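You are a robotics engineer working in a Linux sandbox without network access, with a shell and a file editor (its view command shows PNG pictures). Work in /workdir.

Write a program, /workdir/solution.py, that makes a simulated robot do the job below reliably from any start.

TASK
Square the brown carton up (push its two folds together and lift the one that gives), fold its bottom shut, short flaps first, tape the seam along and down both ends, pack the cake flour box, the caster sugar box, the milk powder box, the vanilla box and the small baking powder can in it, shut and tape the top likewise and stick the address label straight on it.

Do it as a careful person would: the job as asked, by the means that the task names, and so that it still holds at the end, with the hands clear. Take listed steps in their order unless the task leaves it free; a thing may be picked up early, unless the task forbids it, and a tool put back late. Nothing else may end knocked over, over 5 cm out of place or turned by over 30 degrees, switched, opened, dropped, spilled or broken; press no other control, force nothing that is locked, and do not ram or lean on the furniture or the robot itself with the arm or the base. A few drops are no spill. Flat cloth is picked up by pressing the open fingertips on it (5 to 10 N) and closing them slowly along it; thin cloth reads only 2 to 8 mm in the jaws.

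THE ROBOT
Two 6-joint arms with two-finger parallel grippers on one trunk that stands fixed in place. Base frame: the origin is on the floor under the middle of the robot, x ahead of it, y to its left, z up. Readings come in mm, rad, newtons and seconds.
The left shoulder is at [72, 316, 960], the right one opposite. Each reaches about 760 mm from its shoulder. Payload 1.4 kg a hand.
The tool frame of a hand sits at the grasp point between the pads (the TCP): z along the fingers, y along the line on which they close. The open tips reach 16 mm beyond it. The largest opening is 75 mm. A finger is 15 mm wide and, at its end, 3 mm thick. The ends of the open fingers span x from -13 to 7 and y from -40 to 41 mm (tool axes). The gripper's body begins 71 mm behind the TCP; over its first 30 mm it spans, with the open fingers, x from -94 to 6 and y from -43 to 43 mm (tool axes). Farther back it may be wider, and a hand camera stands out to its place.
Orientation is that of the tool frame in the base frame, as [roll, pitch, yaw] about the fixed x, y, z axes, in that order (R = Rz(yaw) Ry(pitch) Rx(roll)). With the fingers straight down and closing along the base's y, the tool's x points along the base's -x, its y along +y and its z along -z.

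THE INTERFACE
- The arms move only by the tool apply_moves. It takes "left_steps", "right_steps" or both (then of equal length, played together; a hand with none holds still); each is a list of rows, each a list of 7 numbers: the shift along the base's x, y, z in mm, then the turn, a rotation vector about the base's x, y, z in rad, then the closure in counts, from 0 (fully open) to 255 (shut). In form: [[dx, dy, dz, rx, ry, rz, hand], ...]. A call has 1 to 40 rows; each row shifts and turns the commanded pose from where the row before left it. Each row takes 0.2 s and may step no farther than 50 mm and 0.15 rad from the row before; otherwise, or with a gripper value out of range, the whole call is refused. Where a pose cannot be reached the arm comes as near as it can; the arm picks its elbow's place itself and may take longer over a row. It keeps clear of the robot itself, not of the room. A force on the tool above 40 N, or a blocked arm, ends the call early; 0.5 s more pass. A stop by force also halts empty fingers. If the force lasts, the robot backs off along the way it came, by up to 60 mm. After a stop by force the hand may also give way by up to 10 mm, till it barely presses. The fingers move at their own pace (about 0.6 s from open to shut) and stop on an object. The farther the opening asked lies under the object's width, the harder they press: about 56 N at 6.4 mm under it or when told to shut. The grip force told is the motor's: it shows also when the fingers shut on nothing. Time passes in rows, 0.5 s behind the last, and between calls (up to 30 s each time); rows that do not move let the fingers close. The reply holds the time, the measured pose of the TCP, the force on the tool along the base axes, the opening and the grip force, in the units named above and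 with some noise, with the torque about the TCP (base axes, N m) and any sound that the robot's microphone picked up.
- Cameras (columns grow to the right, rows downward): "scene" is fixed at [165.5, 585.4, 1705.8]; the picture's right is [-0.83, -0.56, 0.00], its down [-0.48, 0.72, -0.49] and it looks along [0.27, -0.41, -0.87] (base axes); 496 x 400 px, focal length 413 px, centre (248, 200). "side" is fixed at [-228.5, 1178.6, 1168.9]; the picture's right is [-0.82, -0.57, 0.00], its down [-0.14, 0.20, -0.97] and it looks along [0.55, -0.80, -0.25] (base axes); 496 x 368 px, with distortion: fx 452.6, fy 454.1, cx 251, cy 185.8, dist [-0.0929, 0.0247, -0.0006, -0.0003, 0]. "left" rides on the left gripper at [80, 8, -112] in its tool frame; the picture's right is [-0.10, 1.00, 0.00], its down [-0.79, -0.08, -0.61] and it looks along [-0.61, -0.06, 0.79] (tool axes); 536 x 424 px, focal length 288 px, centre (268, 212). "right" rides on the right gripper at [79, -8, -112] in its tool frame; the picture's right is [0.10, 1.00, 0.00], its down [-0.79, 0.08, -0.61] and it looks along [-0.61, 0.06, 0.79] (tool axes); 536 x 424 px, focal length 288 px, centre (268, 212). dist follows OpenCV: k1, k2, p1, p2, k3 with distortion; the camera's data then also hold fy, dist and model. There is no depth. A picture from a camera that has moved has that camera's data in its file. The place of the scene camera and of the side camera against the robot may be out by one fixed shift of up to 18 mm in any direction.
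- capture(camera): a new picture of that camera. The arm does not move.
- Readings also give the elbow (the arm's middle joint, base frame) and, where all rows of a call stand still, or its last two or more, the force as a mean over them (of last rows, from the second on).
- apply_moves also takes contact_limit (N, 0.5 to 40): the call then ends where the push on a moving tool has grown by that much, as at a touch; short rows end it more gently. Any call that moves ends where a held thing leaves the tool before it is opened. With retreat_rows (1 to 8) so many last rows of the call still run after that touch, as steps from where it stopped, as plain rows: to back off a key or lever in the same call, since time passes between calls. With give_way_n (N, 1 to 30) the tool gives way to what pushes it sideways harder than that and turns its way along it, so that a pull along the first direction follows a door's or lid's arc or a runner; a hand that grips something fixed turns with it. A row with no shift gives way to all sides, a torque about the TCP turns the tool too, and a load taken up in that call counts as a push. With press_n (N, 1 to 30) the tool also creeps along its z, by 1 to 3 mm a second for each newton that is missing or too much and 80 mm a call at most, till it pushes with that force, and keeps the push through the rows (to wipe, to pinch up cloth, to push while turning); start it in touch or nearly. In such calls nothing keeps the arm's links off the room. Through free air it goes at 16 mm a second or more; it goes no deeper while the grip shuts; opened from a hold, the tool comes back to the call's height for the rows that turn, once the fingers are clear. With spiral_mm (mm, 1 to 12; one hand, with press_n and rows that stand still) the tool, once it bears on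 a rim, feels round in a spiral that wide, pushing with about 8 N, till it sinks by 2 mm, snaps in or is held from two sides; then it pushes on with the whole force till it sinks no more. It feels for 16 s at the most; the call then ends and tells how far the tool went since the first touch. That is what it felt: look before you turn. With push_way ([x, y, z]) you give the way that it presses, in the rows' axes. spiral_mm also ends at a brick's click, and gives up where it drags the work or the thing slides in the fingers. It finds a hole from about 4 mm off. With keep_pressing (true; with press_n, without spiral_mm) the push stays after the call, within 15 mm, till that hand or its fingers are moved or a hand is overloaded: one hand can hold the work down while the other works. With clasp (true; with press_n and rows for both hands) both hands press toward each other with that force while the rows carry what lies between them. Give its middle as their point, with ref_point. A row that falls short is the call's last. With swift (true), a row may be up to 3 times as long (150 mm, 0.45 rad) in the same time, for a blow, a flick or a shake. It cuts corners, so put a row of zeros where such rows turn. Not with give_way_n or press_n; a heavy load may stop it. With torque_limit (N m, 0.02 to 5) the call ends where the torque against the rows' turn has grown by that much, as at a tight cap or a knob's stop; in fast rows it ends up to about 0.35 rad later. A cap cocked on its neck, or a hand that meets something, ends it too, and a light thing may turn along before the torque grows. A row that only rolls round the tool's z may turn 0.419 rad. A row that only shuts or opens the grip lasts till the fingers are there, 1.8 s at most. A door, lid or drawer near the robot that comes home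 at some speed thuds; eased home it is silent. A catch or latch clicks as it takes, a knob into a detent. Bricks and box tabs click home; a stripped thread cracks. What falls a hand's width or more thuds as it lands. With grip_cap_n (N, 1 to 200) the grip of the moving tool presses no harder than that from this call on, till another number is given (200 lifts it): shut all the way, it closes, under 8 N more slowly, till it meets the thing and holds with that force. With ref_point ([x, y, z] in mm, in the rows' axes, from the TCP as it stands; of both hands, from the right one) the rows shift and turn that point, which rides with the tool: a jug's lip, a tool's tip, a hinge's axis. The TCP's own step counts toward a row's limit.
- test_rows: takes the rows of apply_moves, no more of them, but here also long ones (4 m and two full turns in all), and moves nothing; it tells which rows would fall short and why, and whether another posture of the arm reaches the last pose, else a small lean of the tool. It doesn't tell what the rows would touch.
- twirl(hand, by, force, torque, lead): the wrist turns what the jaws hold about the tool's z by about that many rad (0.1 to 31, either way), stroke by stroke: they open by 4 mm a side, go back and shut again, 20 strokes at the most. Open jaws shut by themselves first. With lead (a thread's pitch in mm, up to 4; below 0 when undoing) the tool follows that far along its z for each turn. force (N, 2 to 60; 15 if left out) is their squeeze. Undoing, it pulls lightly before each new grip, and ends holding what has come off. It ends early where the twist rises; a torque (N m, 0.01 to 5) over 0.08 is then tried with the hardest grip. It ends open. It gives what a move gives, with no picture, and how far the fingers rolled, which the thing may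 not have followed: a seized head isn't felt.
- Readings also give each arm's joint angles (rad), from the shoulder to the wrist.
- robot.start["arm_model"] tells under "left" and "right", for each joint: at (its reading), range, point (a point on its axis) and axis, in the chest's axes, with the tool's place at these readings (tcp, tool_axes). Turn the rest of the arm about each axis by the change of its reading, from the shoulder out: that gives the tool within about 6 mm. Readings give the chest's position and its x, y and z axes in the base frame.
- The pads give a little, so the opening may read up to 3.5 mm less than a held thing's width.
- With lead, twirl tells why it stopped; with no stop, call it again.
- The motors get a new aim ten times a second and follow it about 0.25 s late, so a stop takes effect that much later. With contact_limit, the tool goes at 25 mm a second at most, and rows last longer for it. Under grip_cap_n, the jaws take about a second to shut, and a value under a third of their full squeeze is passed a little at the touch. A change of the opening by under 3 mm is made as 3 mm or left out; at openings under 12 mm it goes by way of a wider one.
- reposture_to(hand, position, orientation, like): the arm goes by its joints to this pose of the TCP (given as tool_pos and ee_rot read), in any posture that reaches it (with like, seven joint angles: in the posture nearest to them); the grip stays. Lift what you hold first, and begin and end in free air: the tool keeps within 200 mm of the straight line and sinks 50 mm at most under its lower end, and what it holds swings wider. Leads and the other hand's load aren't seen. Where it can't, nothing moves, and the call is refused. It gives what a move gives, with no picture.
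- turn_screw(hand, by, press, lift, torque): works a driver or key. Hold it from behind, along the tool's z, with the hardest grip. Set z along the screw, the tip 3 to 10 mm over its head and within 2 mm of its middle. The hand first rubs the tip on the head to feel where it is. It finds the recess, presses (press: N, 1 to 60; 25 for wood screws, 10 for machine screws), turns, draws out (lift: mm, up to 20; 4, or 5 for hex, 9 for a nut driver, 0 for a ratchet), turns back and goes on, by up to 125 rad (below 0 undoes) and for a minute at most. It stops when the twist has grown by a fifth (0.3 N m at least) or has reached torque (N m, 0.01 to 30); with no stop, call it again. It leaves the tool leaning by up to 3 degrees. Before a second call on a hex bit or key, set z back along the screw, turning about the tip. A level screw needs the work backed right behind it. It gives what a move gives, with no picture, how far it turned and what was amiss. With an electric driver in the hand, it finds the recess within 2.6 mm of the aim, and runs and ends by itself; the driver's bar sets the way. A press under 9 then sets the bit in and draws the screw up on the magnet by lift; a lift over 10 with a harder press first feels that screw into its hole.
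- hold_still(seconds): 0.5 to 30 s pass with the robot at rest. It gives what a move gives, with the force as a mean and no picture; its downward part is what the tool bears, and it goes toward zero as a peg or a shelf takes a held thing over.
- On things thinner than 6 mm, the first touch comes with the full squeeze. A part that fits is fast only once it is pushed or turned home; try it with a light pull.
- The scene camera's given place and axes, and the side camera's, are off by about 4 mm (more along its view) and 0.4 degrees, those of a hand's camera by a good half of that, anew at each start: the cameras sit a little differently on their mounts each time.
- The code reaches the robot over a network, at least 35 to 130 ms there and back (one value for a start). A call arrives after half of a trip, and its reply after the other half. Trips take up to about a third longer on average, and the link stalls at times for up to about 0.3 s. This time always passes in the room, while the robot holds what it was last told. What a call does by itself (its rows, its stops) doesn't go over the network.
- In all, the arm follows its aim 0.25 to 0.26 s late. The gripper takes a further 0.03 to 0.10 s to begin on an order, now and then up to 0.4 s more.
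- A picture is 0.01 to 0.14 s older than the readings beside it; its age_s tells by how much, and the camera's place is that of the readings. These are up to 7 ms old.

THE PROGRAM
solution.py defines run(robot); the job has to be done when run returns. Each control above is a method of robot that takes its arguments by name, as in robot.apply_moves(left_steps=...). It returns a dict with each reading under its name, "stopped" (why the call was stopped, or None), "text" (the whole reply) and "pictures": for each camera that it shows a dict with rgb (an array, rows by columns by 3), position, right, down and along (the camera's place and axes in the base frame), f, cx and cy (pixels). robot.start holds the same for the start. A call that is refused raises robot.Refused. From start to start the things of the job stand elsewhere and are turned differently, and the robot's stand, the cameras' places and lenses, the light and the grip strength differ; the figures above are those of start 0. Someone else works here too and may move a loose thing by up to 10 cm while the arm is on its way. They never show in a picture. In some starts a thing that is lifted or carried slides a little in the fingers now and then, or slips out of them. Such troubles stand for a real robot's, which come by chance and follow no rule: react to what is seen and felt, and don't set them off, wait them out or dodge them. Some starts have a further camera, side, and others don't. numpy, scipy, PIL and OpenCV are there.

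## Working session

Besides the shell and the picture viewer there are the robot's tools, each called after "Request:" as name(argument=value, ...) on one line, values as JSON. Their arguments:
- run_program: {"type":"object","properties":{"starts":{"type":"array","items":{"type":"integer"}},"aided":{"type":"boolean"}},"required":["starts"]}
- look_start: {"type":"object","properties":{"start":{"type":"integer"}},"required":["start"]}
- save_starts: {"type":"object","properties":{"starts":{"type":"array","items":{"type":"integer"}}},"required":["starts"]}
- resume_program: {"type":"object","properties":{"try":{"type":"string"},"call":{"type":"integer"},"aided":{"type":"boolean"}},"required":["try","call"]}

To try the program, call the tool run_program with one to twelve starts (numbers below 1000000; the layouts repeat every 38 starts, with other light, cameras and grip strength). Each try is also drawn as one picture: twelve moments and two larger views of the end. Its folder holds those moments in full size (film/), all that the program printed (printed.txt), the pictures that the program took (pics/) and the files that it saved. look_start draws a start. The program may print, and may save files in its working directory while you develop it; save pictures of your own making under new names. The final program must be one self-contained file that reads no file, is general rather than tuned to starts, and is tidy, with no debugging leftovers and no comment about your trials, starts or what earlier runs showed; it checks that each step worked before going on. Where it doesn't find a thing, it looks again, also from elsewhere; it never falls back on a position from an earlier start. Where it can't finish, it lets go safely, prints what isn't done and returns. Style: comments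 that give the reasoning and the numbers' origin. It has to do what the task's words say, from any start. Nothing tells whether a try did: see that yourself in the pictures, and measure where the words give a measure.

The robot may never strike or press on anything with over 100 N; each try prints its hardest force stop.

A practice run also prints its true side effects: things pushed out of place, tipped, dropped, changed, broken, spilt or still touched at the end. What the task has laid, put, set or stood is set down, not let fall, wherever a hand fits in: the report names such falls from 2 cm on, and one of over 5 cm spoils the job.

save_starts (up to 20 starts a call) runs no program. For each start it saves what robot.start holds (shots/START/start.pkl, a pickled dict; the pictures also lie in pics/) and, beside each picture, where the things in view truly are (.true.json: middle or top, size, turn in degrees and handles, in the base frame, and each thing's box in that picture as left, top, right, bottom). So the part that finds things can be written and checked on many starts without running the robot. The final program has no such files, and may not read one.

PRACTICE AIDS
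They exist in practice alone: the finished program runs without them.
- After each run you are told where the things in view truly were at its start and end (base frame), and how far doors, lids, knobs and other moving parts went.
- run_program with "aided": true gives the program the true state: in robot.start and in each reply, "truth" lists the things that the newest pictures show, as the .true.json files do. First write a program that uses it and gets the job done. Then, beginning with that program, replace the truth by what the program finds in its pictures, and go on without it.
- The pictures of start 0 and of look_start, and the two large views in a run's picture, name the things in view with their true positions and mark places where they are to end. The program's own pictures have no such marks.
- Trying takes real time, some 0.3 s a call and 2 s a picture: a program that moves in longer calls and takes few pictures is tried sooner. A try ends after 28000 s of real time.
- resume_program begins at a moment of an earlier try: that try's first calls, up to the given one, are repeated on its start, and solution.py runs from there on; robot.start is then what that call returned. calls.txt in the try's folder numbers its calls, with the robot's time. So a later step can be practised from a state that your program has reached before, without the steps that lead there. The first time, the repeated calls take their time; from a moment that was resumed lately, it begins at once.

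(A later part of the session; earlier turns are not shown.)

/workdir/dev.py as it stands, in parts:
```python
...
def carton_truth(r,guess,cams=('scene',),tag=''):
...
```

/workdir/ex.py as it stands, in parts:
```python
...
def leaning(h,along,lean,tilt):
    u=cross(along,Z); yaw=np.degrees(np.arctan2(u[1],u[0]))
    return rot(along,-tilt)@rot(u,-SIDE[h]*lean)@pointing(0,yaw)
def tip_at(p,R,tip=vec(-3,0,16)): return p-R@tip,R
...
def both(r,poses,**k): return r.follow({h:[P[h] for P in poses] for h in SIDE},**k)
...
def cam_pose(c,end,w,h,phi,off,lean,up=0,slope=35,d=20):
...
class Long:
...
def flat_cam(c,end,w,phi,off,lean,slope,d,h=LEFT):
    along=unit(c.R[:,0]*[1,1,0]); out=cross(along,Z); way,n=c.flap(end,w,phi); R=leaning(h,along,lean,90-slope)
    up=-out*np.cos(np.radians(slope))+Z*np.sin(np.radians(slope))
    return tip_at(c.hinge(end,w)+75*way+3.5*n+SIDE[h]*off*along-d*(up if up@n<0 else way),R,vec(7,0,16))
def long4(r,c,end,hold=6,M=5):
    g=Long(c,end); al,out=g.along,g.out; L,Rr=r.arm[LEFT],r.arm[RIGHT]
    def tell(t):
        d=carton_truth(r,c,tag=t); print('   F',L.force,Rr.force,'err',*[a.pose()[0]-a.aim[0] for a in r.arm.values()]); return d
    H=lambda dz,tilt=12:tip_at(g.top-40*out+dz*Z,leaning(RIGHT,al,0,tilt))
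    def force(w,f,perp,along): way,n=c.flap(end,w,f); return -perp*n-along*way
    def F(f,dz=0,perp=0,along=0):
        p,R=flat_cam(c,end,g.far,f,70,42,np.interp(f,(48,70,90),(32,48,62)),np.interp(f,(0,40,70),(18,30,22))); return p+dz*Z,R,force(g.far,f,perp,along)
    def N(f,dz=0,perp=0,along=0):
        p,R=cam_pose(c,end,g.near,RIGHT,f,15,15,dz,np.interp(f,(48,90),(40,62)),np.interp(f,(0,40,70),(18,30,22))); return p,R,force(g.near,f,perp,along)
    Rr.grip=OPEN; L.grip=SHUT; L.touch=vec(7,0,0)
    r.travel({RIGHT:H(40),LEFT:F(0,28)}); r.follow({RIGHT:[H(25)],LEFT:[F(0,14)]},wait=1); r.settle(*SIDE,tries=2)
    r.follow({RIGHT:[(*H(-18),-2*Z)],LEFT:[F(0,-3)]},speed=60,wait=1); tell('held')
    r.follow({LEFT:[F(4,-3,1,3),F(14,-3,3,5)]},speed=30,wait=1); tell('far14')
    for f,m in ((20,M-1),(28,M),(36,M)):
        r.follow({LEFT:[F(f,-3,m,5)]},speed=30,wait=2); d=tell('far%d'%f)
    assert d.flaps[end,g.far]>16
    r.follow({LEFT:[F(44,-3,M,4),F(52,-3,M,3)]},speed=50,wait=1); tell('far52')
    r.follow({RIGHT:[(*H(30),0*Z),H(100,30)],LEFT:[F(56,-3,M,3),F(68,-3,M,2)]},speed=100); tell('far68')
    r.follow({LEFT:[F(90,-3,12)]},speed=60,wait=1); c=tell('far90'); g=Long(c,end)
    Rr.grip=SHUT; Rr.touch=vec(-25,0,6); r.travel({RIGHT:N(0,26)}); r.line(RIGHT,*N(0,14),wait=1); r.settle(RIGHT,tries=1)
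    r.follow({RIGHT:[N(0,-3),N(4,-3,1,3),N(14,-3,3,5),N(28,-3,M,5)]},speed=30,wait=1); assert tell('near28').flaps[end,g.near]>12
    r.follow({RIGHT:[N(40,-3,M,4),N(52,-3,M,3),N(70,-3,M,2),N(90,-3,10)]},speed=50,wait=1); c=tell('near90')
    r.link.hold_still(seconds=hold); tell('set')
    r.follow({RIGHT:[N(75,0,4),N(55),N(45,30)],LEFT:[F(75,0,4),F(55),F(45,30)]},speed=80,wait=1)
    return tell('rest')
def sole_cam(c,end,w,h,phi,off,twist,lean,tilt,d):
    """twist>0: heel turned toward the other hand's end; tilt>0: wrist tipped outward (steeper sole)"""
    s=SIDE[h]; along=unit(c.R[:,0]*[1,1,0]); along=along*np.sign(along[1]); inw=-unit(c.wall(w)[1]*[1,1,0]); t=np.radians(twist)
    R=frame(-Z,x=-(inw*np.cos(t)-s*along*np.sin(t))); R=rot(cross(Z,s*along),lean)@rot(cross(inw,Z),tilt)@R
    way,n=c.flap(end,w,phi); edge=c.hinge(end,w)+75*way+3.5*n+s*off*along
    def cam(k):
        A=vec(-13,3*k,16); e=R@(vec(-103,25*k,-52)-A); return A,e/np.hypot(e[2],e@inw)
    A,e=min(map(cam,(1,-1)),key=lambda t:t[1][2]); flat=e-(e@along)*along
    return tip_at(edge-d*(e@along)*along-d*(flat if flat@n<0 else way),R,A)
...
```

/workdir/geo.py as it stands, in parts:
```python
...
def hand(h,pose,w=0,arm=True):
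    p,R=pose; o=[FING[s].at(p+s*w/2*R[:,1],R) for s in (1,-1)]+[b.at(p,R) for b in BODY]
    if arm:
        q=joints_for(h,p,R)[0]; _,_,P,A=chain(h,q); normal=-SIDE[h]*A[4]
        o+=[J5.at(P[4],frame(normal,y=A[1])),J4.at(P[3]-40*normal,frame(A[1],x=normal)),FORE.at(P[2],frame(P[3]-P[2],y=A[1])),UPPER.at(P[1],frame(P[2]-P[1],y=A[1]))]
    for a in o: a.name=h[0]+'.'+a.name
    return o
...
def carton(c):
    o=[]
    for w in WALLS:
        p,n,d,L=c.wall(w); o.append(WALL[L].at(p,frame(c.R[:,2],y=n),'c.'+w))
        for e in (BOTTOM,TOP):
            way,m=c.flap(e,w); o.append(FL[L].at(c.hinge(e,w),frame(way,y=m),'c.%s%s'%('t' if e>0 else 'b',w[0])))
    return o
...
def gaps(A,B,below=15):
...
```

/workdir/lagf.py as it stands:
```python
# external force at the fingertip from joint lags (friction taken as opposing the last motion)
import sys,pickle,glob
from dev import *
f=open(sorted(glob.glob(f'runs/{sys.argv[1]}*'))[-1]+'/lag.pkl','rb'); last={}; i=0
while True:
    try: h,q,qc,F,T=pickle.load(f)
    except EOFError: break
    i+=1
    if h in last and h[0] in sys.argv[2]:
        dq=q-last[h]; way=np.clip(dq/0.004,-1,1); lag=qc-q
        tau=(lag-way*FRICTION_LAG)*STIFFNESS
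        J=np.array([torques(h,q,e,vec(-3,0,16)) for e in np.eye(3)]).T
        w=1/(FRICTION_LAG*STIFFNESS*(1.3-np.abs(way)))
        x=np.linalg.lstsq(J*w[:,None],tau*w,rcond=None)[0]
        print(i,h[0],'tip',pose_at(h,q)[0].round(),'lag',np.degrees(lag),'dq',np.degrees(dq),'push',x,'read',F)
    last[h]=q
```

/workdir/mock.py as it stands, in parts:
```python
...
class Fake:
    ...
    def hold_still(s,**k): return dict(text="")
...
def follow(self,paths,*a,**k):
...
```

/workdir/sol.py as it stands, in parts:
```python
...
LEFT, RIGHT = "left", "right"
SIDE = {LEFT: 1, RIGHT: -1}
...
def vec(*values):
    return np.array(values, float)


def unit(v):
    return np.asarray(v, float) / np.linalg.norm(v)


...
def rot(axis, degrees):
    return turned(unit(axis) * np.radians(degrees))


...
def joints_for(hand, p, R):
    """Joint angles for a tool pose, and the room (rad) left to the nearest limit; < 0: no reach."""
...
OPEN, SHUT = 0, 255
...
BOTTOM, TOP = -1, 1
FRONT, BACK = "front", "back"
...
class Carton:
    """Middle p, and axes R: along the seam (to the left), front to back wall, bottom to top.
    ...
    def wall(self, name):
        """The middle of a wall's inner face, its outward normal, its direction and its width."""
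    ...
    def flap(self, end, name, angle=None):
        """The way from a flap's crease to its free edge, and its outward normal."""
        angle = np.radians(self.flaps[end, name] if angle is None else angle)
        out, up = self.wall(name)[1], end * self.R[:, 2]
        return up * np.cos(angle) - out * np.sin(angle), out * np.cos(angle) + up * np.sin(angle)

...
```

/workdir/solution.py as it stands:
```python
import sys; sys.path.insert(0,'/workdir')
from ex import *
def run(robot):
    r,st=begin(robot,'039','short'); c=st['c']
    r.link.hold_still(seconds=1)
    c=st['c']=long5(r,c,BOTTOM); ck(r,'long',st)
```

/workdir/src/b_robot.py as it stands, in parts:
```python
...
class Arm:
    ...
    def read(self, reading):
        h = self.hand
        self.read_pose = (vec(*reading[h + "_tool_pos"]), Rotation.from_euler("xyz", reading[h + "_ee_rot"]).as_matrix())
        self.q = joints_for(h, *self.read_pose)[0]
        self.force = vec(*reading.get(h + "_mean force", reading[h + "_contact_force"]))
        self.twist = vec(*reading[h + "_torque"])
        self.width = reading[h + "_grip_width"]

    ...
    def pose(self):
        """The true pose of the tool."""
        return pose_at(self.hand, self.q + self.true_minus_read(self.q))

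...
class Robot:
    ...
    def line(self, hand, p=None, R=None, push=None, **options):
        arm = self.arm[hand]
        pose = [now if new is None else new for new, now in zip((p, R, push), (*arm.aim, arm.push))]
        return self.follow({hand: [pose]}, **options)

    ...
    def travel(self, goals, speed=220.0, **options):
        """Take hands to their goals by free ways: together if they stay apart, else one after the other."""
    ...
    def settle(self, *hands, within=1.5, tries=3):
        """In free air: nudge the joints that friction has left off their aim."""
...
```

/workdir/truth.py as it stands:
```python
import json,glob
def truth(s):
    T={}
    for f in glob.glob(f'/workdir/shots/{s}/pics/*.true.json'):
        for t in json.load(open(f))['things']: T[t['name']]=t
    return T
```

Request:
resume_program(try="039_start36", call=116, aided=true)

```text
start 36: the program crashed; ended at 238 s after 23 calls; force stops 0; side effects: kit carton back is still touched; kit carton back bottom is still touched; kit carton front bottom is still touched; picture: runs/044_start36/film.png
truly, at the start (base frame, mm): brown carton middle [423.0, 95.0, 742.0], turned -88.0 degrees; cake flour box middle [457.0, 333.0, 764.0], turned -170.0 degrees; brown carton inside top [379.0, 94.0, 818.0], turned -88.0 degrees; caster sugar box middle [442.0, 417.0, 761.0], turned -170.0 degrees; milk powder box middle [472.0, 500.0, 759.0], turned -170.0 degrees; vanilla box middle [455.0, 566.0, 758.0], turned -170.0 degrees; small baking powder can middle [365.0, 514.0, 764.0], turned -170.0 degrees; address label middle [393.0, -417.0, 823.0], turned -88.0 degrees; brown carton back bottom flap middle [338.0, -57.0, 751.0], turned to 0.0 degrees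 (shut 90.0, open 0.0); brown carton front bottom flap middle [334.0, 92.0, 742.0], turned to 0.0 degrees (shut 90.0, open 0.0); brown carton left bottom flap middle [337.0, 128.0, 748.0], turned to 0.0 degrees (shut 90.0, open 0.0); brown carton back wall middle [427.0, -55.0, 751.0], turned to 178.0 degrees (shut 90.0, open 0.0); brown carton left wall middle [422.0, 130.0, 748.0], turned to 2.0 degrees (shut 90.0, open 0.0); brown carton back top flap middle [516.0, -53.0, 751.0], turned to 0.0 degrees (shut 90.0, open 0.0); brown carton front top flap middle [512.0, 97.0, 742.0], turned to 0.0 degrees (shut 90.0, open 0.0); brown carton left top flap middle [507.0, 132.0, 748.0], turned to 0.0 degrees (shut 90.0, open 0.0)
truly, at the end (base frame, mm): brown carton middle [410.0, -23.0, 866.0], turned -14.0 degrees; cake flour box middle [457.0, 333.0, 764.0], turned -170.0 degrees; caster sugar box middle [442.0, 417.0, 761.0], turned -170.0 degrees; milk powder box middle [472.0, 500.0, 759.0], turned -170.0 degrees; vanilla box middle [455.0, 566.0, 758.0], turned -170.0 degrees; small baking powder can middle [365.0, 514.0, 764.0], turned -170.0 degrees; address label middle [393.0, -417.0, 823.0], turned -88.0 degrees; brown carton back bottom flap middle [445.0, 110.0, 951.0], turned to 26.2 degrees (shut 90.0, open 0.0); brown carton front bottom flap middle [415.0, -4.0, 950.0], turned to 30.7 degrees (shut 90.0, open 0.0); brown carton back wall middle [449.0, 126.0, 866.0], turned to 90.3 degrees (shut 90.0, open 0.0); brown carton left bottom flap middle [358.0, 70.0, 917.0], turned to 84.9 degrees (shut 90.0, open 0.0); brown carton front top flap middle [410.0, -22.0, 778.0], turned to 0.6 degrees (shut 90.0, open 0.0); brown carton left wall middle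 [321.0, 80.0, 866.0], turned to 89.7 degrees (shut 90.0, open 0.0); brown carton right bottom flap middle [501.0, 33.0, 916.0], turned to 85.1 degrees (shut 90.0, open 0.0); brown carton right wall middle [538.0, 24.0, 866.0], turned to 89.7 degrees (shut 90.0, open 0.0); brown carton back top flap middle [449.0, 126.0, 778.0], turned to -0.2 degrees (shut 90.0, open 0.0)
truly, parts that move: brown carton back bottom flap turns from 90 (shut) to 0 (open) degrees: 0 at the start, 0 to 34.7 on the way, 26.2 at the end; brown carton front bottom flap turns from 90 (shut) to 0 (open) degrees: 0 at the start, 0 to 30.7 on the way, 30.7 at the end; brown carton left bottom flap turns from 90 (shut) to 0 (open) degrees: 0 at the start, 0 to 84.9 on the way, 84.9 at the end; brown carton back wall turns from 90 (shut) to 0 (open) degrees: 178 at the start, 90.2 to 178 on the way, 90.3 at the end; brown carton left wall turns from 90 (shut) to 0 (open) degrees: 2 at the start, 2 to 89.8 on the way, 89.7 at the end; brown carton back top flap turns from 90 (shut) to 0 (open) degrees: 0 at the start, -0.5 to 1.1 on the way, -0.2 at the end; brown carton front top flap turns from 90 (shut) to 0 (open) degrees: 0 at the start, 0 to 1.6 on the way, 0.6 at the end; brown carton left top flap turns from 90 (shut) to 0 (open) degrees: 0 at the start, 0 to 0 on the way, 0 at the end
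Traceback (most recent call last):
  File "solution.py", line 6, in run
    c=st['c']=long5(r,c,BOTTOM); ck(r,'long',st)
              ~~~~~^^^^^^^^^^^^
  File "/workdir/ex.py", line 259, in long5
    for k in (.9,.7,.5,.3): both(r,[P(90,k)],wait=2); tell('k%.1f'%k)
                            ~~~~^^^^^^^^^^^^^^^^^^^^
  File "/workdir/ex.py", line 87, in both
    def both(r,poses,**k): return r.follow({h:[P[h] for P in poses] for h in SIDE},**k)
                                  ~~~~~~~~^^^^^^^^^^^^^^^^^^^^^^^^^^^^^^^^^^^^^^^^^^^^^
  File "/workdir/sol.py", line 296, in follow
    raise Trouble(f"the {hand} arm cannot reach {np.round(pose[0])}")
sol.Trouble: the right arm cannot reach [442. -10. 931.]
```

```bash
cd /workdir; cat runs/044_start36/log.txt;  python3 lagf.py 044 lr | tail -30 | sed 's/lag.*push/push/'
```

```text
touch #123 p [418.5  32.1 866.3] along az 116 el -0 top pitch -90 skew 89.0 bl=84 br=85 tb=1 res 0.7/6
   F [ 3.9 -1.1  2.4] [3.  2.5 2.7] err [-1.1  1.7 -0.8] [-0.  -1.1  0.7]
long15 #125 p [415.2  30.4 866.4] along az 117 el 0 top pitch -90 skew 87.9 bf=6 bb=9 bl=84 br=85 tf=2 res 0.7/6
   F [6.5 0.9 6.1] [-5.  -2.4  0. ] err [ 1.5  1.8 -3.8] [-0.6 -3.   0. ]
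long30 #127 p [415.3  30.8 866.4] along az 118 el 0 top pitch -90 skew 88.8 bf=17 bb=24 bl=84 br=86 tf=1 res 0.5/6
   F [6.3 1.1 6.1] [-8.1 -4.1  2.4] err [ 0.8  3.7 -3.1] [-4.5 -5.2  1.7]
long45 #129 p [419.   40.6 866.3] along az 147 el -0 top pitch -90 skew 88.5 bf=11 bb=35 bl=84 br=87 res 0.8/6
   F [4.6 1.9 5.5] [-6.5 -3.2 -0.8] err [-16.    9.2 -16.6] [  1.8  -9.7 -11.3]
long60 #131 p [411.6  41.1 866.3] along az 165 el 0 top pitch -90 skew 88.3 bf=11 bb=30 bl=84 br=87 res 0.6/6
   F [0.1 1.2 5.2] [-5.3 -4.   1.3] err [-26.7  17.4 -22.4] [ -2.4 -13.5 -16.1]
long75 #133 p [412.   41.  866.3] along az 165 el 0 top pitch -90 skew 88.7 bf=16 bb=29 bl=84 br=86 res 0.4/6
   F [-3.2  4.   7.8] [-6.2 -5.8  4.7] err [-24.   23.9 -15. ] [ -6.8 -16.9 -10.5]
long90 #135 p [413.   40.4 866.3] along az 165 el -0 top pitch -90 skew 89.4 bf=27 bb=26 bl=85 br=85 res 0.5/6
   F [-5.2  4.7 16.9] [-4.1 -2.9  7.1] err [-22.3  25.    0.3] [ -7.4 -17.5 -10.9]
more #137 p [413.5  40.6 866.3] along az 166 el -0 top pitch -90 skew 89.8 bb=26 bf=30 bl=85 br=85 res 0.5/6
   F [-4.2  4.  22.9] [-0.1 -2.5  5.8] err [-22.3  25.7  -1. ] [-18.  -35.6 -34.2]
set #139 p [413.5  40.6 866.3] along az 166 el -0 top pitch -90 skew 89.7 bb=26 bf=31 bl=85 br=85 res 0.6/6
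   F [-4.2  4.  22.9] [-0.1 -2.5  5.8] err [-22.3  25.7  -1. ] [-18.  -35.6 -34.2]
3 l tip [ 493.  160. 1014.] push [-0.2  0.2  1. ] read [ 1.9 -2.   2.2]
4 r tip [ 350.  -36. 1005.] push [-0.6 -1.1  2.3] read [3.1 2.3 0.9]
5 l tip [ 494.  157. 1015.] push [-1.9  0.6  1.2] read [1.9 0.2 0.1]
6 r tip [ 351.  -36. 1009.] push [-0.6 -1.   1.9] read [3.5 2.2 2.4]
7 l tip [ 489.  161. 1012.] push [-1.5 -0.7  2. ] read [-1.3 -0.2 -1.4]
8 r tip [ 351.  -37. 1010.] push [-0.2 -0.4  2.3] read [2.6 2.8 1.2]
9 l tip [488. 161. 996.] push [-0.  -0.4  0.4] read [ 3.9 -1.1  2.4]
10 r tip [351. -37. 996.] push [-0.6 -0.3  1.3] read [3.  2.5 2.7]
11 l tip [470. 151. 991.] push [-3.  -1.1 -2. ] read [6.5 0.9 6.1]
12 r tip [370. -32. 995.] push [ 1.7  1.  -2.9] read [-5.  -2.4  0. ]
13 l tip [451. 143. 986.] push [-3.5 -1.6 -3.6] read [6.3 1.1 6.1]
14 r tip [385. -27. 992.] push [ 3.   2.1 -4.7] read [-8.1 -4.1  2.4]
15 l tip [418. 139. 962.] push [-2.6 -1.6 -3.1] read [4.6 1.9 5.5]
16 r tip [407. -26. 972.] push [ 0.3  1.7 -2.2] read [-6.5 -3.2 -0.8]
17 l tip [396. 141. 942.] push [-0.6 -1.6 -3.6] read [0.1 1.2 5.2]
18 r tip [416. -26. 955.] push [ 0.2  1.7 -2.9] read [-5.3 -4.   1.3]
19 l tip [394. 145. 933.] push [-0.  -3.  -9.3] read [-3.2  4.   7.8]
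20 r tip [418. -26. 945.] push [ 0.6  2.3 -7.5] read [-6.2 -5.8  4.7]
21 l tip [396. 146. 930.] push [  2.9  -3.6 -17.7] read [-5.2  4.7 16.9]
22 r tip [420. -26. 928.] push [-1.   1.6 -9.2] read [-4.1 -2.9  7.1]
23 l tip [396. 148. 928.] push [  2.   -3.6 -21.8] read [-4.2  4.  22.9]
24 r tip [410. -44. 901.] push [-1.5  2.  -6.7] read [-0.1 -2.5  5.8]
```

```bash
cd /workdir
python3 - <<'E'
s=open('ex.py').read()
i=s.index('def long4'); j=s.index('def sole_cam')
s=s[:i]+'''def long4(r,c,end,hold=6):
    g=Long(c,end); al,out=g.along,g.out; L,Rr=r.arm[LEFT],r.arm[RIGHT]
    def tell(t):
        d=carton_truth(r,c,tag=t); print('   F',L.force,Rr.force,'err',*[a.pose()[0]-a.aim[0] for a in r.arm.values()]); return d
    H=lambda dz,tilt=12:tip_at(g.top-40*out+dz*Z,leaning(RIGHT,al,0,tilt))
    def force(w,f):
        A=(0,4,14,28,40,52,68,90); return -np.interp(f,A,(0,1,3.2,3.2,3,2.5,1.5,0))*c.wall(w)[1]-np.interp(f,A,(0,4,7,8,8.5,9,11,15))*Z
    def F(f,k=1,dz=-3):
        p,R=flat_cam(c,end,g.far,f,70,42,np.interp(f,(48,70,90),(32,48,62)),np.interp(f,(0,40,70),(18,24,14))); return p+dz*Z,R,k*force(g.far,f)
    def N(f,k=1,dz=-3):
        p,R=cam_pose(c,end,g.near,RIGHT,f,15,15,dz,np.interp(f,(0,48,90),(52,45,58)),np.interp(f,(0,40,70),(18,22,14))); return p,R,k*force(g.near,f)
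    Rr.grip=OPEN; L.grip=SHUT; L.touch=vec(7,0,0)
    r.travel({RIGHT:H(40),LEFT:F(0,0,28)}); r.follow({RIGHT:[H(25)],LEFT:[F(0,0,14)]},wait=1); r.settle(*SIDE,tries=2)
    r.follow({RIGHT:[(*H(-14),-2*Z)],LEFT:[F(0)]},speed=60,wait=1); tell('held')
    r.follow({LEFT:[F(4),F(14)]},speed=30,wait=1); tell('far14')
    for f in (28,40,52):
        r.follow({LEFT:[F(f-6),F(f)]},speed=30,wait=2); d=tell('far%d'%f)
    assert d.flaps[end,g.far]>25
    r.follow({RIGHT:[(*H(30),0*Z),H(100,30)],LEFT:[F(56),F(68)]},speed=100); tell('far68')
    r.follow({LEFT:[F(80),F(90)]},speed=50,wait=1); tell('far90')
    r.follow({LEFT:[F(90,1.25)]},speed=50,wait=1); c=tell('far90+'); g=Long(c,end)
    Rr.grip=SHUT; Rr.touch=vec(-25,0,6); r.travel({RIGHT:N(0,0,26)}); r.line(RIGHT,*N(0,0,14),wait=1); r.settle(RIGHT,tries=1)
    r.follow({RIGHT:[N(0),N(4),N(14),N(28)]},speed=30,wait=1); assert tell('near28').flaps[end,g.near]>12
    r.follow({RIGHT:[N(40),N(52)]},speed=50,wait=1); tell('near52')
    r.follow({RIGHT:[N(68),N(80),N(90)]},speed=50,wait=1); tell('near90')
    r.follow({RIGHT:[N(90,1.25)]},speed=50,wait=1); c=tell('near90+')
    r.link.hold_still(seconds=hold); tell('set')
    for k in (.9,.7,.5,.3): r.follow({RIGHT:[N(90,k)],LEFT:[F(90,k)]},wait=2); tell('k%.1f'%k)
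    r.follow({RIGHT:[N(75,.2),N(55,0),N(45,0,30)],LEFT:[F(75,.2),F(55,0),F(45,0,30)]},speed=80,wait=1)
    return tell('rest')
'''+s[j:]
open('ex.py','w').write(s)
E
sed -i 's/long5/long4/' solution.py; python3 -O mock.py 1 | grep -v "  F"
```

```text
MOCK OK calls 22 robot s 36 cpu 0.5
   ! 117 hold_still 
   near long4 221 {'r|carton': -1, 'l|carton': -1}
held
   near long4 222 {'l|carton': -2}
far14
   near long4 224 {'l|carton': -2}
far28
far40
   near long4 224 {'l|r': 11}
far52
far68
   near long4 227 {'l|carton': -1}
far90
   near long4 228 {'l|carton': -1}
far90+
   near long4 230 {'r|carton': -2}
   near long4 231 {'r|carton': 3}
near52
near90
near90+
   ! 118 hold_still 
set
   near long4 235 {'l|carton': -1}
k0.9
   near long4 235 {'l|carton': -1}
k0.7
   near long4 235 {'l|carton': -1}
k0.5
   near long4 235 {'l|carton': -1}
k0.3
rest
== CK long call 118 t 0.0
```

Request:
resume_program(try="039_start36", call=116, aided=true)

```text
start 36: the program crashed; ended at 233 s after 26 calls; force stops 0; side effects: kit carton back bottom is still touched; kit carton front bottom is still touched; picture: runs/045_start36/film.png
truly, at the start (base frame, mm): brown carton middle [423.0, 95.0, 742.0], turned -88.0 degrees; cake flour box middle [457.0, 333.0, 764.0], turned -170.0 degrees; brown carton inside top [379.0, 94.0, 818.0], turned -88.0 degrees; caster sugar box middle [442.0, 417.0, 761.0], turned -170.0 degrees; milk powder box middle [472.0, 500.0, 759.0], turned -170.0 degrees; vanilla box middle [455.0, 566.0, 758.0], turned -170.0 degrees; small baking powder can middle [365.0, 514.0, 764.0], turned -170.0 degrees; address label middle [393.0, -417.0, 823.0], turned -88.0 degrees; brown carton back bottom flap middle [338.0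, -57.0, 751.0], turned to 0.0 degrees (shut 90.0, open 0.0); brown carton front bottom flap middle [334.0, 92.0, 742.0], turned to 0.0 degrees (shut 90.0, open 0.0); brown carton left bottom flap middle [337.0, 128.0, 748.0], turned to 0.0 degrees (shut 90.0, open 0.0); brown carton back wall middle [427.0, -55.0, 751.0], turned to 178.0 degrees (shut 90.0, open 0.0); brown carton left wall middle [422.0, 130.0, 748.0], turned to 2.0 degrees (shut 90.0, open 0.0); brown carton back top flap middle [516.0, -53.0, 751.0], turned to 0.0 degrees (shut 90.0, open 0.0); brown carton front top flap middle [512.0, 97.0, 742.0], turned to 0.0 degrees (shut 90.0, open 0.0); brown carton left top flap middle [507.0, 132.0, 748.0], turned to 0.0 degrees (shut 90.0, open 0.0)
truly, at the end (base frame, mm): brown carton middle [338.0, -35.0, 866.0], turned -35.0 degrees; cake flour box middle [457.0, 333.0, 764.0], turned -170.0 degrees; brown carton inside top [382.0, 27.0, 911.0], turned -35.0 degrees; caster sugar box middle [442.0, 417.0, 761.0], turned -170.0 degrees; milk powder box middle [472.0, 500.0, 759.0], turned -170.0 degrees; vanilla box middle [455.0, 566.0, 758.0], turned -170.0 degrees; small baking powder can middle [365.0, 514.0, 764.0], turned -170.0 degrees; address label middle [393.0, -417.0, 823.0], turned -88.0 degrees; brown carton front bottom flap middle [339.0, -34.0, 955.0], turned to 2.8 degrees (shut 90.0, open 0.0); brown carton left wall middle [293.0, 90.0, 866.0], turned to 87.6 degrees (shut 90.0, open 0.0); brown carton left bottom flap middle [323.0, 67.0, 917.0], turned to 83.9 degrees (shut 90.0, open 0.0); brown carton back wall middle [431.0, 87.0, 866.0], turned to 92.4 degrees (shut 90.0, open 0.0); brown carton right bottom flap middle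 [445.0, -15.0, 915.0], turned to 88.1 degrees (shut 90.0, open 0.0); brown carton back top flap middle [430.0, 87.0, 778.0], turned to 0.6 degrees (shut 90.0, open 0.0); brown carton back bottom flap middle [420.0, 72.0, 951.0], turned to 28.0 degrees (shut 90.0, open 0.0); brown carton right wall middle [476.0, -38.0, 866.0], turned to 87.6 degrees (shut 90.0, open 0.0)
truly, parts that move: brown carton back bottom flap turns from 90 (shut) to 0 (open) degrees: 0 at the start, 0 to 57.3 on the way, 28 at the end; brown carton front bottom flap turns from 90 (shut) to 0 (open) degrees: 0 at the start, -2.8 to 2.8 on the way, 2.8 at the end; brown carton left bottom flap turns from 90 (shut) to 0 (open) degrees: 0 at the start, 0 to 94 on the way, 83.9 at the end; brown carton back wall turns from 90 (shut) to 0 (open) degrees: 178 at the start, 91 to 178 on the way, 92.4 at the end; brown carton left wall turns from 90 (shut) to 0 (open) degrees: 2 at the start, 2 to 89 on the way, 87.6 at the end; brown carton back top flap turns from 90 (shut) to 0 (open) degrees: 0 at the start, -1.4 to 0.6 on the way, 0.6 at the end; brown carton front top flap turns from 90 (shut) to 0 (open) degrees: 0 at the start, -0.7 to 2.8 on the way, 2.2 at the end; brown carton left top flap turns from 90 (shut) to 0 (open) degrees: 0 at the start, 0 to 0 on the way, 0 at the end
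Traceback (most recent call last):
  File "solution.py", line 6, in run
    c=st['c']=long4(r,c,BOTTOM); ck(r,'long',st)
              ~~~~~^^^^^^^^^^^^
  File "/workdir/ex.py", line 230, in long4
    r.follow({RIGHT:[N(0),N(4),N(14),N(28)]},speed=30,wait=1); assert tell('near28').flaps[end,g.near]>12
                                                                      ^^^^^^^^^^^^^^^^^^^^^^^^^^^^^^^^^^^
AssertionError
```

```bash
cd /workdir; cat runs/045_start36/log.txt;  python3 lagf.py 045 lr | tail -40 | sed 's/lag.*push/push/'
```

```text
held #123 p [417.7  32.1 866.3] along az 116 el -0 top pitch -90 skew 89.0 bf=-2 br=99 bl=94 res 0.7/6
   F [-0.1 -0.3  3.4] [3.9 4.3 5.9] err [ 1.4 -0.1  3.9] [-2.7 -4.4  4.6]
far14 #125 p [416.5  31.5 866.3] along az 116 el -0 top pitch -90 skew 89.0 bf=-2 bb=11 br=99 bl=94 tf=2 res 0.5/6
   F [5.5 1.2 9.3] [3.2 3.2 5.7] err [ 1.2 -2.1  6.9] [-3.1 -4.7  3.8]
far28 #127 p [415.4  31.  866.3] along az 116 el -0 top pitch -90 skew 89.0 bf=-2 bb=20 br=100 bl=93 tf=3 res 0.5/6
   F [3.5 2.3 9.8] [2.7 3.  3.9] err [ 3.7 -0.8 11.2] [-3.6 -5.5  3.3]
far40 #129 p [419.4  33.  866.3] along az 116 el -0 top pitch -90 skew 89.0 bf=-3 bl=93 bb=57 br=100 res 0.5/6
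   F [-1.   1.1  9.8] [2.5 2.8 4.9] err [-13.5  -7.9  -8.6] [ 0.3 -3.1  3.5]
far52 #131 p [399.8  28.4 866.3] along az 123 el -0 top pitch -90 skew 87.4 bf=-1 bl=90 bb=54 br=100 tf=2 res 0.5/6
   F [2.9 1.8 6.5] [1.  0.6 1.9] err [ -8.   2. -13.] [-1.2 -4.9  2.7]
far68 #133 p [351.5  -6.9 866.3] along az 141 el 0 top pitch -90 skew 87.4 bb=28 bl=84 bf=-1 br=89 tb=-1 res 0.6/6
   F [-1.8  0.6  0.6] [4.6 2.4 2.8] err [-47.8  21.5 -66.9] [-0.2 -1.7  0. ]
far90 #135 p [351.1  -7.2 866.3] along az 142 el 0 top pitch -90 skew 87.4 bb=28 bf=-1 bl=84 br=89 tb=-1 res 0.7/6
   F [-3.7  0.8 -0.8] [3.8 4.1 3. ] err [-65.1  36.  -76.3] [ 1.2 -0.7 -0.7]
far90+ #137 p [351.1  -7.2 866.3] along az 142 el 0 top pitch -90 skew 87.4 bb=28 bf=-1 br=89 bl=84 tb=-1 res 0.7/6
   F [-1.5 -1.5  1. ] [3.4 3.8 2.3] err [-79.4  41.1 -85.5] [ 1.1 -0.8 -0.8]
near28 #142 p [368.5  14.9 866.3] along az 145 el 0 top pitch -90 skew 87.6 bf=3 bl=84 br=88 bb=28 res 0.5/5
   F [-0.5  0.3  0.3] [-4.2 -4.2  0. ] err [-79.9  41.9 -85.8] [  6.   -5.4 -12.2]
3 r tip [382.  33. 960.] push [-0.4 -0.4  5.5] read [4.4 4.  1. ]
4 l tip [ 473.  145. 1026.] push [ 0.4 -0.   0.3] read [-0.6 -1.7  2.5]
5 l tip [ 472.  145. 1026.] push [-3.7  0.8  1.4] read [ 3.7 -1.3  1.2]
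6 r tip [385.  33. 964.] push [-0.7 -0.   2.1] read [5.3 4.6 3. ]
7 l tip [ 472.  145. 1026.] push [-3.7  1.9  1.3] read [ 2.7 -1.2  0.7]
8 r tip [385.  33. 964.] push [-0.7 -1.2  4.5] read [ 1.1  1.  -0.5]
9 r tip [382.  30. 932.] push [ 0.4  0.4 -2.3] read [3.9 4.3 5.9]
10 l tip [ 472.  145. 1011.] push [ 0.4 -0.7 -0.3] read [-0.1 -0.3  3.4]
11 l tip [ 455.  135. 1008.] push [-1.6 -1.4 -8.1] read [5.5 1.2 9.3]
12 l tip [ 443.  129. 1005.] push [-0.2 -2.4 -9.6] read [3.5 2.3 9.8]
13 l tip [416. 116. 975.] push [  5.8  -2.3 -10.2] read [-1.   1.1  9.8]
14 l tip [408. 120. 961.] push [-8.6  1.8 -2.4] read [2.9 1.8 6.5]
15 r tip [ 378.   30. 1044.] push [-0.4 -0.3  1.7] read [4.6 2.4 2.8]
16 l tip [362. 133. 893.] push [-1.9  0.8  0.8] read [-1.8  0.6  0.6]
17 l tip [344. 148. 858.] push [-0.4  0.4  1. ] read [-3.7  0.8 -0.8]
18 l tip [329. 154. 847.] push [-0.4  1.4  1.7] read [-1.5 -1.5  1. ]
19 r tip [ 298.  -77. 1024.] push [ 1.  -0.   1.6] read [2.7 2.  2.3]
20 r tip [ 298.  -76. 1013.] push [ 0.1 -0.6  1.2] read [2.9 2.1 1.4]
21 r tip [ 300.  -78. 1012.] push [-0.5 -0.7  3. ] read [-0.2 -0.3  1.8]
22 r tip [326. -54. 973.] push [-0.8  0.1 -1.7] read [-4.2 -4.2  0. ]
```

```bash
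cd /workdir
cat >> ex.py <<'E'
def long6(r,c,end,hold=10):
    g=Long(c,end); L,Rr=r.arm[LEFT],r.arm[RIGHT]
    def tell(t):
        d=carton_truth(r,c,tag=t); print('   F',L.force,Rr.force,'err',*[a.pose()[0]-a.aim[0] for a in r.arm.values()]); return d
    def P(f,k=1,gap=0):
        o={}; M=np.interp(f,(0,10,20,55,90),(0,.24,.36,.45,.52)); off=np.interp(f,(25,70),(2,16))
        for h,w in ((LEFT,g.far),(RIGHT,g.near)):
            if h==LEFT: p,R=flat_cam(c,end,w,f,off,40,np.interp(f,(0,40,90),(52,50,72)),16)
            else: p,R=cam_pose(c,end,w,RIGHT,f,off,35,0,np.interp(f,(0,40,90),(58,52,52)),16)
            way,n=c.flap(end,w,f); o[h]=(p+gap*unit(n+Z),R,-k*(M/np.interp(f,(20,50),(.075,.06))*n+np.interp(f,(0,10,60,90),(0,1.5,1,0))*way))
        return o
    for a in (L,Rr): a.grip=SHUT; a.touch=vec(-3,0,10)
    r.travel(P(0,0,24)); both(r,[P(0,0,12)],wait=1); r.settle(*SIDE,tries=2)
    both(r,[P(0,0,-2)],speed=40,wait=1); tell('touch'); last=0
    for f in (15,30,45,60,75,90):
        both(r,[P(t) for t in np.linspace(last,f,3)[1:]],speed=40,wait=1); last=f; d=tell('long%d'%f)
        assert min(d.flaps[end,FRONT],d.flaps[end,BACK])>f-35 or f<20
    both(r,[P(90,1.4)],speed=40,wait=1); tell('more')
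    r.link.hold_still(seconds=hold); tell('set')
    for k in (1,.8,.6,.4): both(r,[P(90,k)],wait=2); tell('k%.1f'%k)
    both(r,[P(75,.2),P(55,0),P(48,0,30)],speed=60,wait=2)
    return tell('rest')
E
sed -i 's/long4/long6/' solution.py; python3 -O mock.py 1 | grep -v "  F"
```

```text
MOCK OK calls 16 robot s 24 cpu 0.5
   ! 117 hold_still 
   near both 87 {'l|carton': -1, 'r|carton': 0}
touch
   near both 87 {'l|carton': -2, 'r|carton': -2}
long15
   near both 87 {'l|carton': -10, 'r|carton': -2}
long30
   near both 87 {'l|carton': -16, 'r|carton': -1}
long45
   near both 87 {'l|carton': -9, 'r|carton': 4}
long60
   near both 87 {'l|carton': -7}
long75
   near both 87 {'l|carton': -13, 'r|carton': 3}
long90
   near both 87 {'l|carton': -13, 'r|carton': 3}
more
   ! 118 hold_still 
set
   near both 87 {'l|carton': -13, 'r|carton': 3}
k1.0
   near both 87 {'l|carton': -13, 'r|carton': 3}
k0.8
   near both 87 {'l|carton': -13, 'r|carton': 3}
k0.6
   near both 87 {'l|carton': -13, 'r|carton': 3}
k0.4
   near both 87 {'l|carton': -8, 'r|carton': 4}
rest
== CK long call 118 t 0.0
```

```bash
cd /workdir; cat > t10.py <<'E'
from ex import *
import geo
c=Carton(vec(418,31,866.3),rot(Z,116)@rot(X,180)); g=Long(c,BOTTOM)
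for w in SIDE: c.flaps[BOTTOM,w]=90
for f in (0,15,30,45,60,75,90):
    c.flaps[BOTTOM,FRONT]=c.flaps[BOTTOM,BACK]=f; C=geo.carton(c); off=np.interp(f,(25,70),(2,16)); print('f',f)
    Rr=cam_pose(c,BOTTOM,g.near,RIGHT,f,off,35,0,np.interp(f,(0,40,90),(58,52,52)),16); HR=geo.hand(RIGHT,Rr)
    print('  R',round(joints_for(RIGHT,*Rr)[1]*57),geo.gaps(HR,C,12))
    for lean in (30,45,58):
        o=[]
        for slope in (55,65,75,85):
            L=flat_cam(c,BOTTOM,g.far,f,off,lean,slope,16); HL=geo.hand(LEFT,L)
            G=geo.gaps(HL,C,40); G={k:v for k,v in G.items() if 'finger' not in k or 'c.bb' not in k}
            o.append('%d:(%d,%d,%d)'%(slope,joints_for(LEFT,*L)[1]*57,min(G.values(),default=40),min(geo.gaps(HL,HR,40).values(),default=40)))
        print('  L lean',lean,*o)
E
python3 t10.py
```

```text
f 0
  R 57 {'r.finger|c.bf': 1}
  L lean 30 55:(61,25,34) 65:(51,26,34) 75:(38,26,40) 85:(26,26,40)
  L lean 45 55:(67,9,40) 65:(69,9,40) 75:(62,9,40) 85:(53,9,40)
  L lean 58 55:(59,3,40) 65:(56,2,40) 75:(51,3,40) 85:(46,3,40)
f 15
  R 54 {'r.finger|c.bf': 0}
  L lean 30 55:(62,10,40) 65:(52,26,40) 75:(43,26,39) 85:(32,26,36)
  L lean 45 55:(63,3,40) 65:(69,9,40) 75:(64,9,40) 85:(56,9,40)
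  L lean 58 55:(55,2,40) 65:(58,3,40) 75:(53,3,40) 85:(48,4,40)
f 30
  R 51 {'r.finger|c.bf': 0}
  L lean 30 55:(64,24,16) 65:(55,25,21) 75:(46,25,30) 85:(37,25,35)
  L lean 45 55:(59,7,29) 65:(65,7,40) 75:(65,8,40) 85:(58,10,40)
  L lean 58 55:(51,-1,40) 65:(55,4,40) 75:(54,4,40) 85:(48,4,40)
f 45
  R 49 {'r.finger|c.bf': 0}
  L lean 30 55:(66,25,15) 65:(57,26,16) 75:(48,26,17) 85:(40,28,24)
  L lean 45 55:(54,9,32) 65:(60,11,34) 75:(66,12,40) 85:(59,13,40)
  L lean 58 55:(46,4,40) 65:(51,4,40) 75:(54,5,40) 85:(49,5,40)
f 60
  R 50 {'r.finger|c.bf': 0}
  L lean 30 55:(63,24,23) 65:(60,27,24) 75:(52,28,25) 85:(44,28,25)
  L lean 45 55:(50,10,29) 65:(56,11,30) 75:(62,15,31) 85:(59,17,40)
  L lean 58 55:(42,5,33) 65:(47,5,34) 75:(51,5,40) 85:(49,6,40)
f 75
  R 52 {'r.finger|c.bf': -2}
  L lean 30 55:(59,13,24) 65:(63,16,24) 75:(55,17,26) 85:(47,17,27)
  L lean 45 55:(47,12,27) 65:(52,16,28) 75:(58,17,28) 85:(59,17,30)
  L lean 58 55:(39,5,30) 65:(44,6,30) 75:(48,6,32) 85:(49,6,40)
f 90
  R 55 {'r.finger|c.bf': -2, 'r.finger|c.br': 9, 'r.finger|c.bb': 10}
  L lean 30 55:(56,9,22) 65:(63,9,23) 75:(59,10,23) 85:(51,10,24)
  L lean 45 55:(44,7,26) 65:(50,7,24) 75:(56,7,25) 85:(60,7,26)
  L lean 58 55:(37,5,26) 65:(41,5,25) 75:(46,4,27) 85:(50,5,29)
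```

```bash
cd /workdir; sed -i 's/flat_cam(c,end,w,f,off,40,np.interp(f,(0,40,90),(52,50,72)),16)/flat_cam(c,end,w,f,off,33,np.interp(f,(0,40,90),(64,66,74)),16)/; s/M\/np.interp(f,(20,50),(.075,.06))/M\/np.interp(f,(15,35),(.073,.06))/' ex.py;  python3 -O mock.py 1 | grep -v "  F" | grep near
```

```text
   near both 87 {'l|carton': 0, 'r|carton': 0}
   near both 87 {'l|carton': -2, 'r|carton': -2}
   near both 87 {'l|carton': -1, 'r|carton': -2}
   near both 87 {'l|carton': 1, 'r|carton': -1}
   near both 87 {'l|carton': -1, 'r|carton': 4}
   near both 87 {'l|carton': 1}
   near both 87 {'l|carton': -6, 'r|carton': 3}
   near both 87 {'l|carton': -6, 'r|carton': 3}
   near both 87 {'l|carton': -6, 'r|carton': 3}
   near both 87 {'l|carton': -6, 'r|carton': 3}
   near both 87 {'l|carton': -6, 'r|carton': 3}
   near both 87 {'l|carton': -6, 'r|carton': 3}
   near both 87 {'l|carton': 1, 'r|carton': 4}
```

Request:
resume_program(try="039_start36", call=116, aided=true)

```text
start 36: the program crashed; ended at 221 s after 17 calls; force stops 0; side effects: kit carton front bottom is still touched; kit carton back bottom is still touched; picture: runs/046_start36/film.png
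truly, at the start (base frame, mm): brown carton middle [423.0, 95.0, 742.0], turned -88.0 degrees; cake flour box middle [457.0, 333.0, 764.0], turned -170.0 degrees; brown carton inside top [379.0, 94.0, 818.0], turned -88.0 degrees; caster sugar box middle [442.0, 417.0, 761.0], turned -170.0 degrees; milk powder box middle [472.0, 500.0, 759.0], turned -170.0 degrees; vanilla box middle [455.0, 566.0, 758.0], turned -170.0 degrees; small baking powder can middle [365.0, 514.0, 764.0], turned -170.0 degrees; address label middle [393.0, -417.0, 823.0], turned -88.0 degrees; brown carton back bottom flap middle [338.0, -57.0, 751.0], turned to 0.0 degrees (shut 90.0, open 0.0); brown carton front bottom flap middle [334.0, 92.0, 742.0], turned to 0.0 degrees (shut 90.0, open 0.0); brown carton left bottom flap middle [337.0, 128.0, 748.0], turned to 0.0 degrees (shut 90.0, open 0.0); brown carton back wall middle [427.0, -55.0, 751.0], turned to 178.0 degrees (shut 90.0, open 0.0); brown carton left wall middle [422.0, 130.0, 748.0], turned to 2.0 degrees (shut 90.0, open 0.0); brown carton back top flap middle [516.0, -53.0, 751.0], turned to 0.0 degrees (shut 90.0, open 0.0); brown carton front top flap middle [512.0, 97.0, 742.0], turned to 0.0 degrees (shut 90.0, open 0.0); brown carton left top flap middle [507.0, 132.0, 748.0], turned to 0.0 degrees (shut 90.0, open 0.0)
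truly, at the end (base frame, mm): brown carton middle [393.0, 16.0, 866.0], turned -60.0 degrees; cake flour box middle [457.0, 333.0, 764.0], turned -170.0 degrees; brown carton inside top [459.0, 54.0, 911.0], turned -60.0 degrees; caster sugar box middle [442.0, 417.0, 761.0], turned -170.0 degrees; milk powder box middle [472.0, 500.0, 759.0], turned -170.0 degrees; vanilla box middle [455.0, 566.0, 758.0], turned -170.0 degrees; small baking powder can middle [365.0, 514.0, 764.0], turned -170.0 degrees; address label middle [393.0, -417.0, 823.0], turned -88.0 degrees; brown carton front bottom flap middle [410.0, 26.0, 950.0], turned to 31.1 degrees (shut 90.0, open 0.0); brown carton left bottom flap middle [422.0, 118.0, 914.0], turned to 88.1 degrees (shut 90.0, open 0.0); brown carton back bottom flap middle [496.0, 75.0, 931.0], turned to 67.3 degrees (shut 90.0, open 0.0); brown carton left wall middle [403.0, 151.0, 866.0], turned to 89.7 degrees (shut 90.0, open 0.0); brown carton right bottom flap middle [496.0, -9.0, 914.0], turned to 88.3 degrees (shut 90.0, open 0.0); brown carton back wall middle [526.0, 92.0, 866.0], turned to 90.3 degrees (shut 90.0, open 0.0); brown carton right wall middle [515.0, -43.0, 866.0], turned to 89.7 degrees (shut 90.0, open 0.0); brown carton front top flap middle [390.0, 14.0, 778.0], turned to -3.7 degrees (shut 90.0, open 0.0)
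truly, parts that move: brown carton back bottom flap turns from 90 (shut) to 0 (open) degrees: 0 at the start, 0 to 75.4 on the way, 67.3 at the end; brown carton front bottom flap turns from 90 (shut) to 0 (open) degrees: 0 at the start, 0 to 31.1 on the way, 31.1 at the end; brown carton left bottom flap turns from 90 (shut) to 0 (open) degrees: 0 at the start, 0 to 88.7 on the way, 88.1 at the end; brown carton back wall turns from 90 (shut) to 0 (open) degrees: 178 at the start, 90.3 to 178 on the way, 90.3 at the end; brown carton left wall turns from 90 (shut) to 0 (open) degrees: 2 at the start, 2 to 89.7 on the way, 89.7 at the end; brown carton back top flap turns from 90 (shut) to 0 (open) degrees: 0 at the start, 0 to 12.1 on the way, 12.1 at the end; brown carton front top flap turns from 90 (shut) to 0 (open) degrees: 0 at the start, -3.7 to 0.8 on the way, -3.7 at the end; brown carton left top flap turns from 90 (shut) to 0 (open) degrees: 0 at the start, 0 to 0 on the way, 0 at the end
Traceback (most recent call last):
  File "solution.py", line 6, in run
    c=st['c']=long6(r,c,BOTTOM); ck(r,'long',st)
              ~~~~~^^^^^^^^^^^^
  File "/workdir/ex.py", line 282, in long6
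    assert min(d.flaps[end,FRONT],d.flaps[end,BACK])>f-35 or f<20
           ^^^^^^^^^^^^^^^^^^^^^^^^^^^^^^^^^^^^^^^^^^^^^^^^^^^^^^
AssertionError
```

```bash
cd /workdir; cat runs/046_start36/log.txt;  python3 lagf.py 046 lr | tail -40 | sed 's/lag.*push/push/'
```

```text
touch #123 p [418.5  31.5 866.3] along az 116 el -0 top pitch -90 skew 88.6 bb=1 bl=84 br=85 res 0.4/6
   F [ 5.2 -0.7  2.5] [-3.1 -2.1 -1.4] err [1.9 1.  1.2] [-0.9 -0.4 -3.3]
long15 #125 p [412.9  28.6 866.3] along az 118 el -0 top pitch -90 skew 88.2 bf=10 bb=12 bl=84 br=85 res 0.6/6
   F [8.  0.9 3.5] [-7.8 -2.8  0.4] err [-0.7  0.5  0.6] [ 2.4 -0.7 -2.6]
long30 #127 p [413.5  28.5 866.3] along az 118 el -0 top pitch -90 skew 89.1 bf=22 bb=25 bl=84 br=85 res 0.4/6
   F [8.2 0.5 5.8] [-9.6 -3.2  2.3] err [ 0.6 -0.3  1.7] [-3.6 -4.1 -6. ]
long45 #129 p [415.5  29.9 866.3] along az 117 el 0 top pitch -90 skew 89.6 bf=29 bb=38 bl=85 br=86 tb=2 res 0.6/6
   F [ 9.  -0.2  4.8] [-9.8 -4.2  3.7] err [ 4.4 -0.7  2.3] [-15.2  -6.5 -10. ]
long60 #131 p [428.1  36.2 865.5] along az 117 el -0 top pitch -91 skew 89.6 bf=31 bb=75 bl=89 br=89 tf=-3 res 0.7/5
   F [ 5.  -0.3  3.3] [-8.3 -3.   5.2] err [-10.    2.3 -10.5] [-16.4  -3.8  -8.3]
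long75 #133 p [443.2  43.2 866.3] along az 120 el 0 top pitch -90 skew 89.7 bf=31 bl=88 bb=67 br=88 tf=-4 res 0.7/5
   F [1.2 0.1 6.9] [-4.9 -1.7  9.4] err [-13.3   6.3 -12.7] [-13.7  -4.5  -6.2]
3 l tip [ 517.   85. 1006.] push [ 0.5 -0.6 -0.2] read [ 4.9 -2.1  1.8]
4 r tip [ 319.   -1. 1008.] push [-0.   0.3  0.2] read [-1.4 -1.  -0.5]
5 l tip [ 515.   84. 1017.] push [-2.2  0.4  1.4] read [ 6.1 -1.1  2. ]
6 r tip [ 321.   -1. 1009.] push [-0.4 -0.1  1.1] read [1.5 0.6 1. ]
7 l tip [ 513.   85. 1015.] push [-0.5  0.   0.4] read [-2.6  2.1 -1.7]
8 l tip [ 505.   81. 1005.] push [-1.2  0.3  1.4] read [ 5.2 -0.7  2.5]
9 r tip [329.   3. 997.] push [ 0.2 -0.5  0.5] read [-3.1 -2.1 -1.4]
10 l tip [ 485.   71. 1002.] push [-3.3 -1.6 -1.5] read [8.  0.9 3.5]
11 r tip [350.  10. 998.] push [ 2.6  1.4 -1.6] read [-7.8 -2.8  0.4]
12 l tip [469.  63. 996.] push [-4.9 -1.5 -3.1] read [8.2 0.5 5.8]
13 r tip [362.  14. 988.] push [ 4.4  2.4 -3.2] read [-9.6 -3.2  2.3]
14 l tip [460.  62. 988.] push [-6.2 -1.1 -3.5] read [ 9.  -0.2  4.8]
15 r tip [366.  14. 973.] push [ 5.4  2.5 -4.7] read [-9.8 -4.2  3.7]
16 l tip [436.  65. 961.] push [-1.9 -0.9 -3.9] read [ 5.  -0.3  3.3]
17 r tip [376.  16. 963.] push [ 4.8  1.7 -5.9] read [-8.3 -3.   5.2]
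18 l tip [426.  70. 944.] push [-1.2 -0.7 -5.4] read [1.2 0.1 6.9]
19 r tip [385.  16. 951.] push [ 3.   1.6 -6.2] read [-4.9 -1.7  9.4]
```

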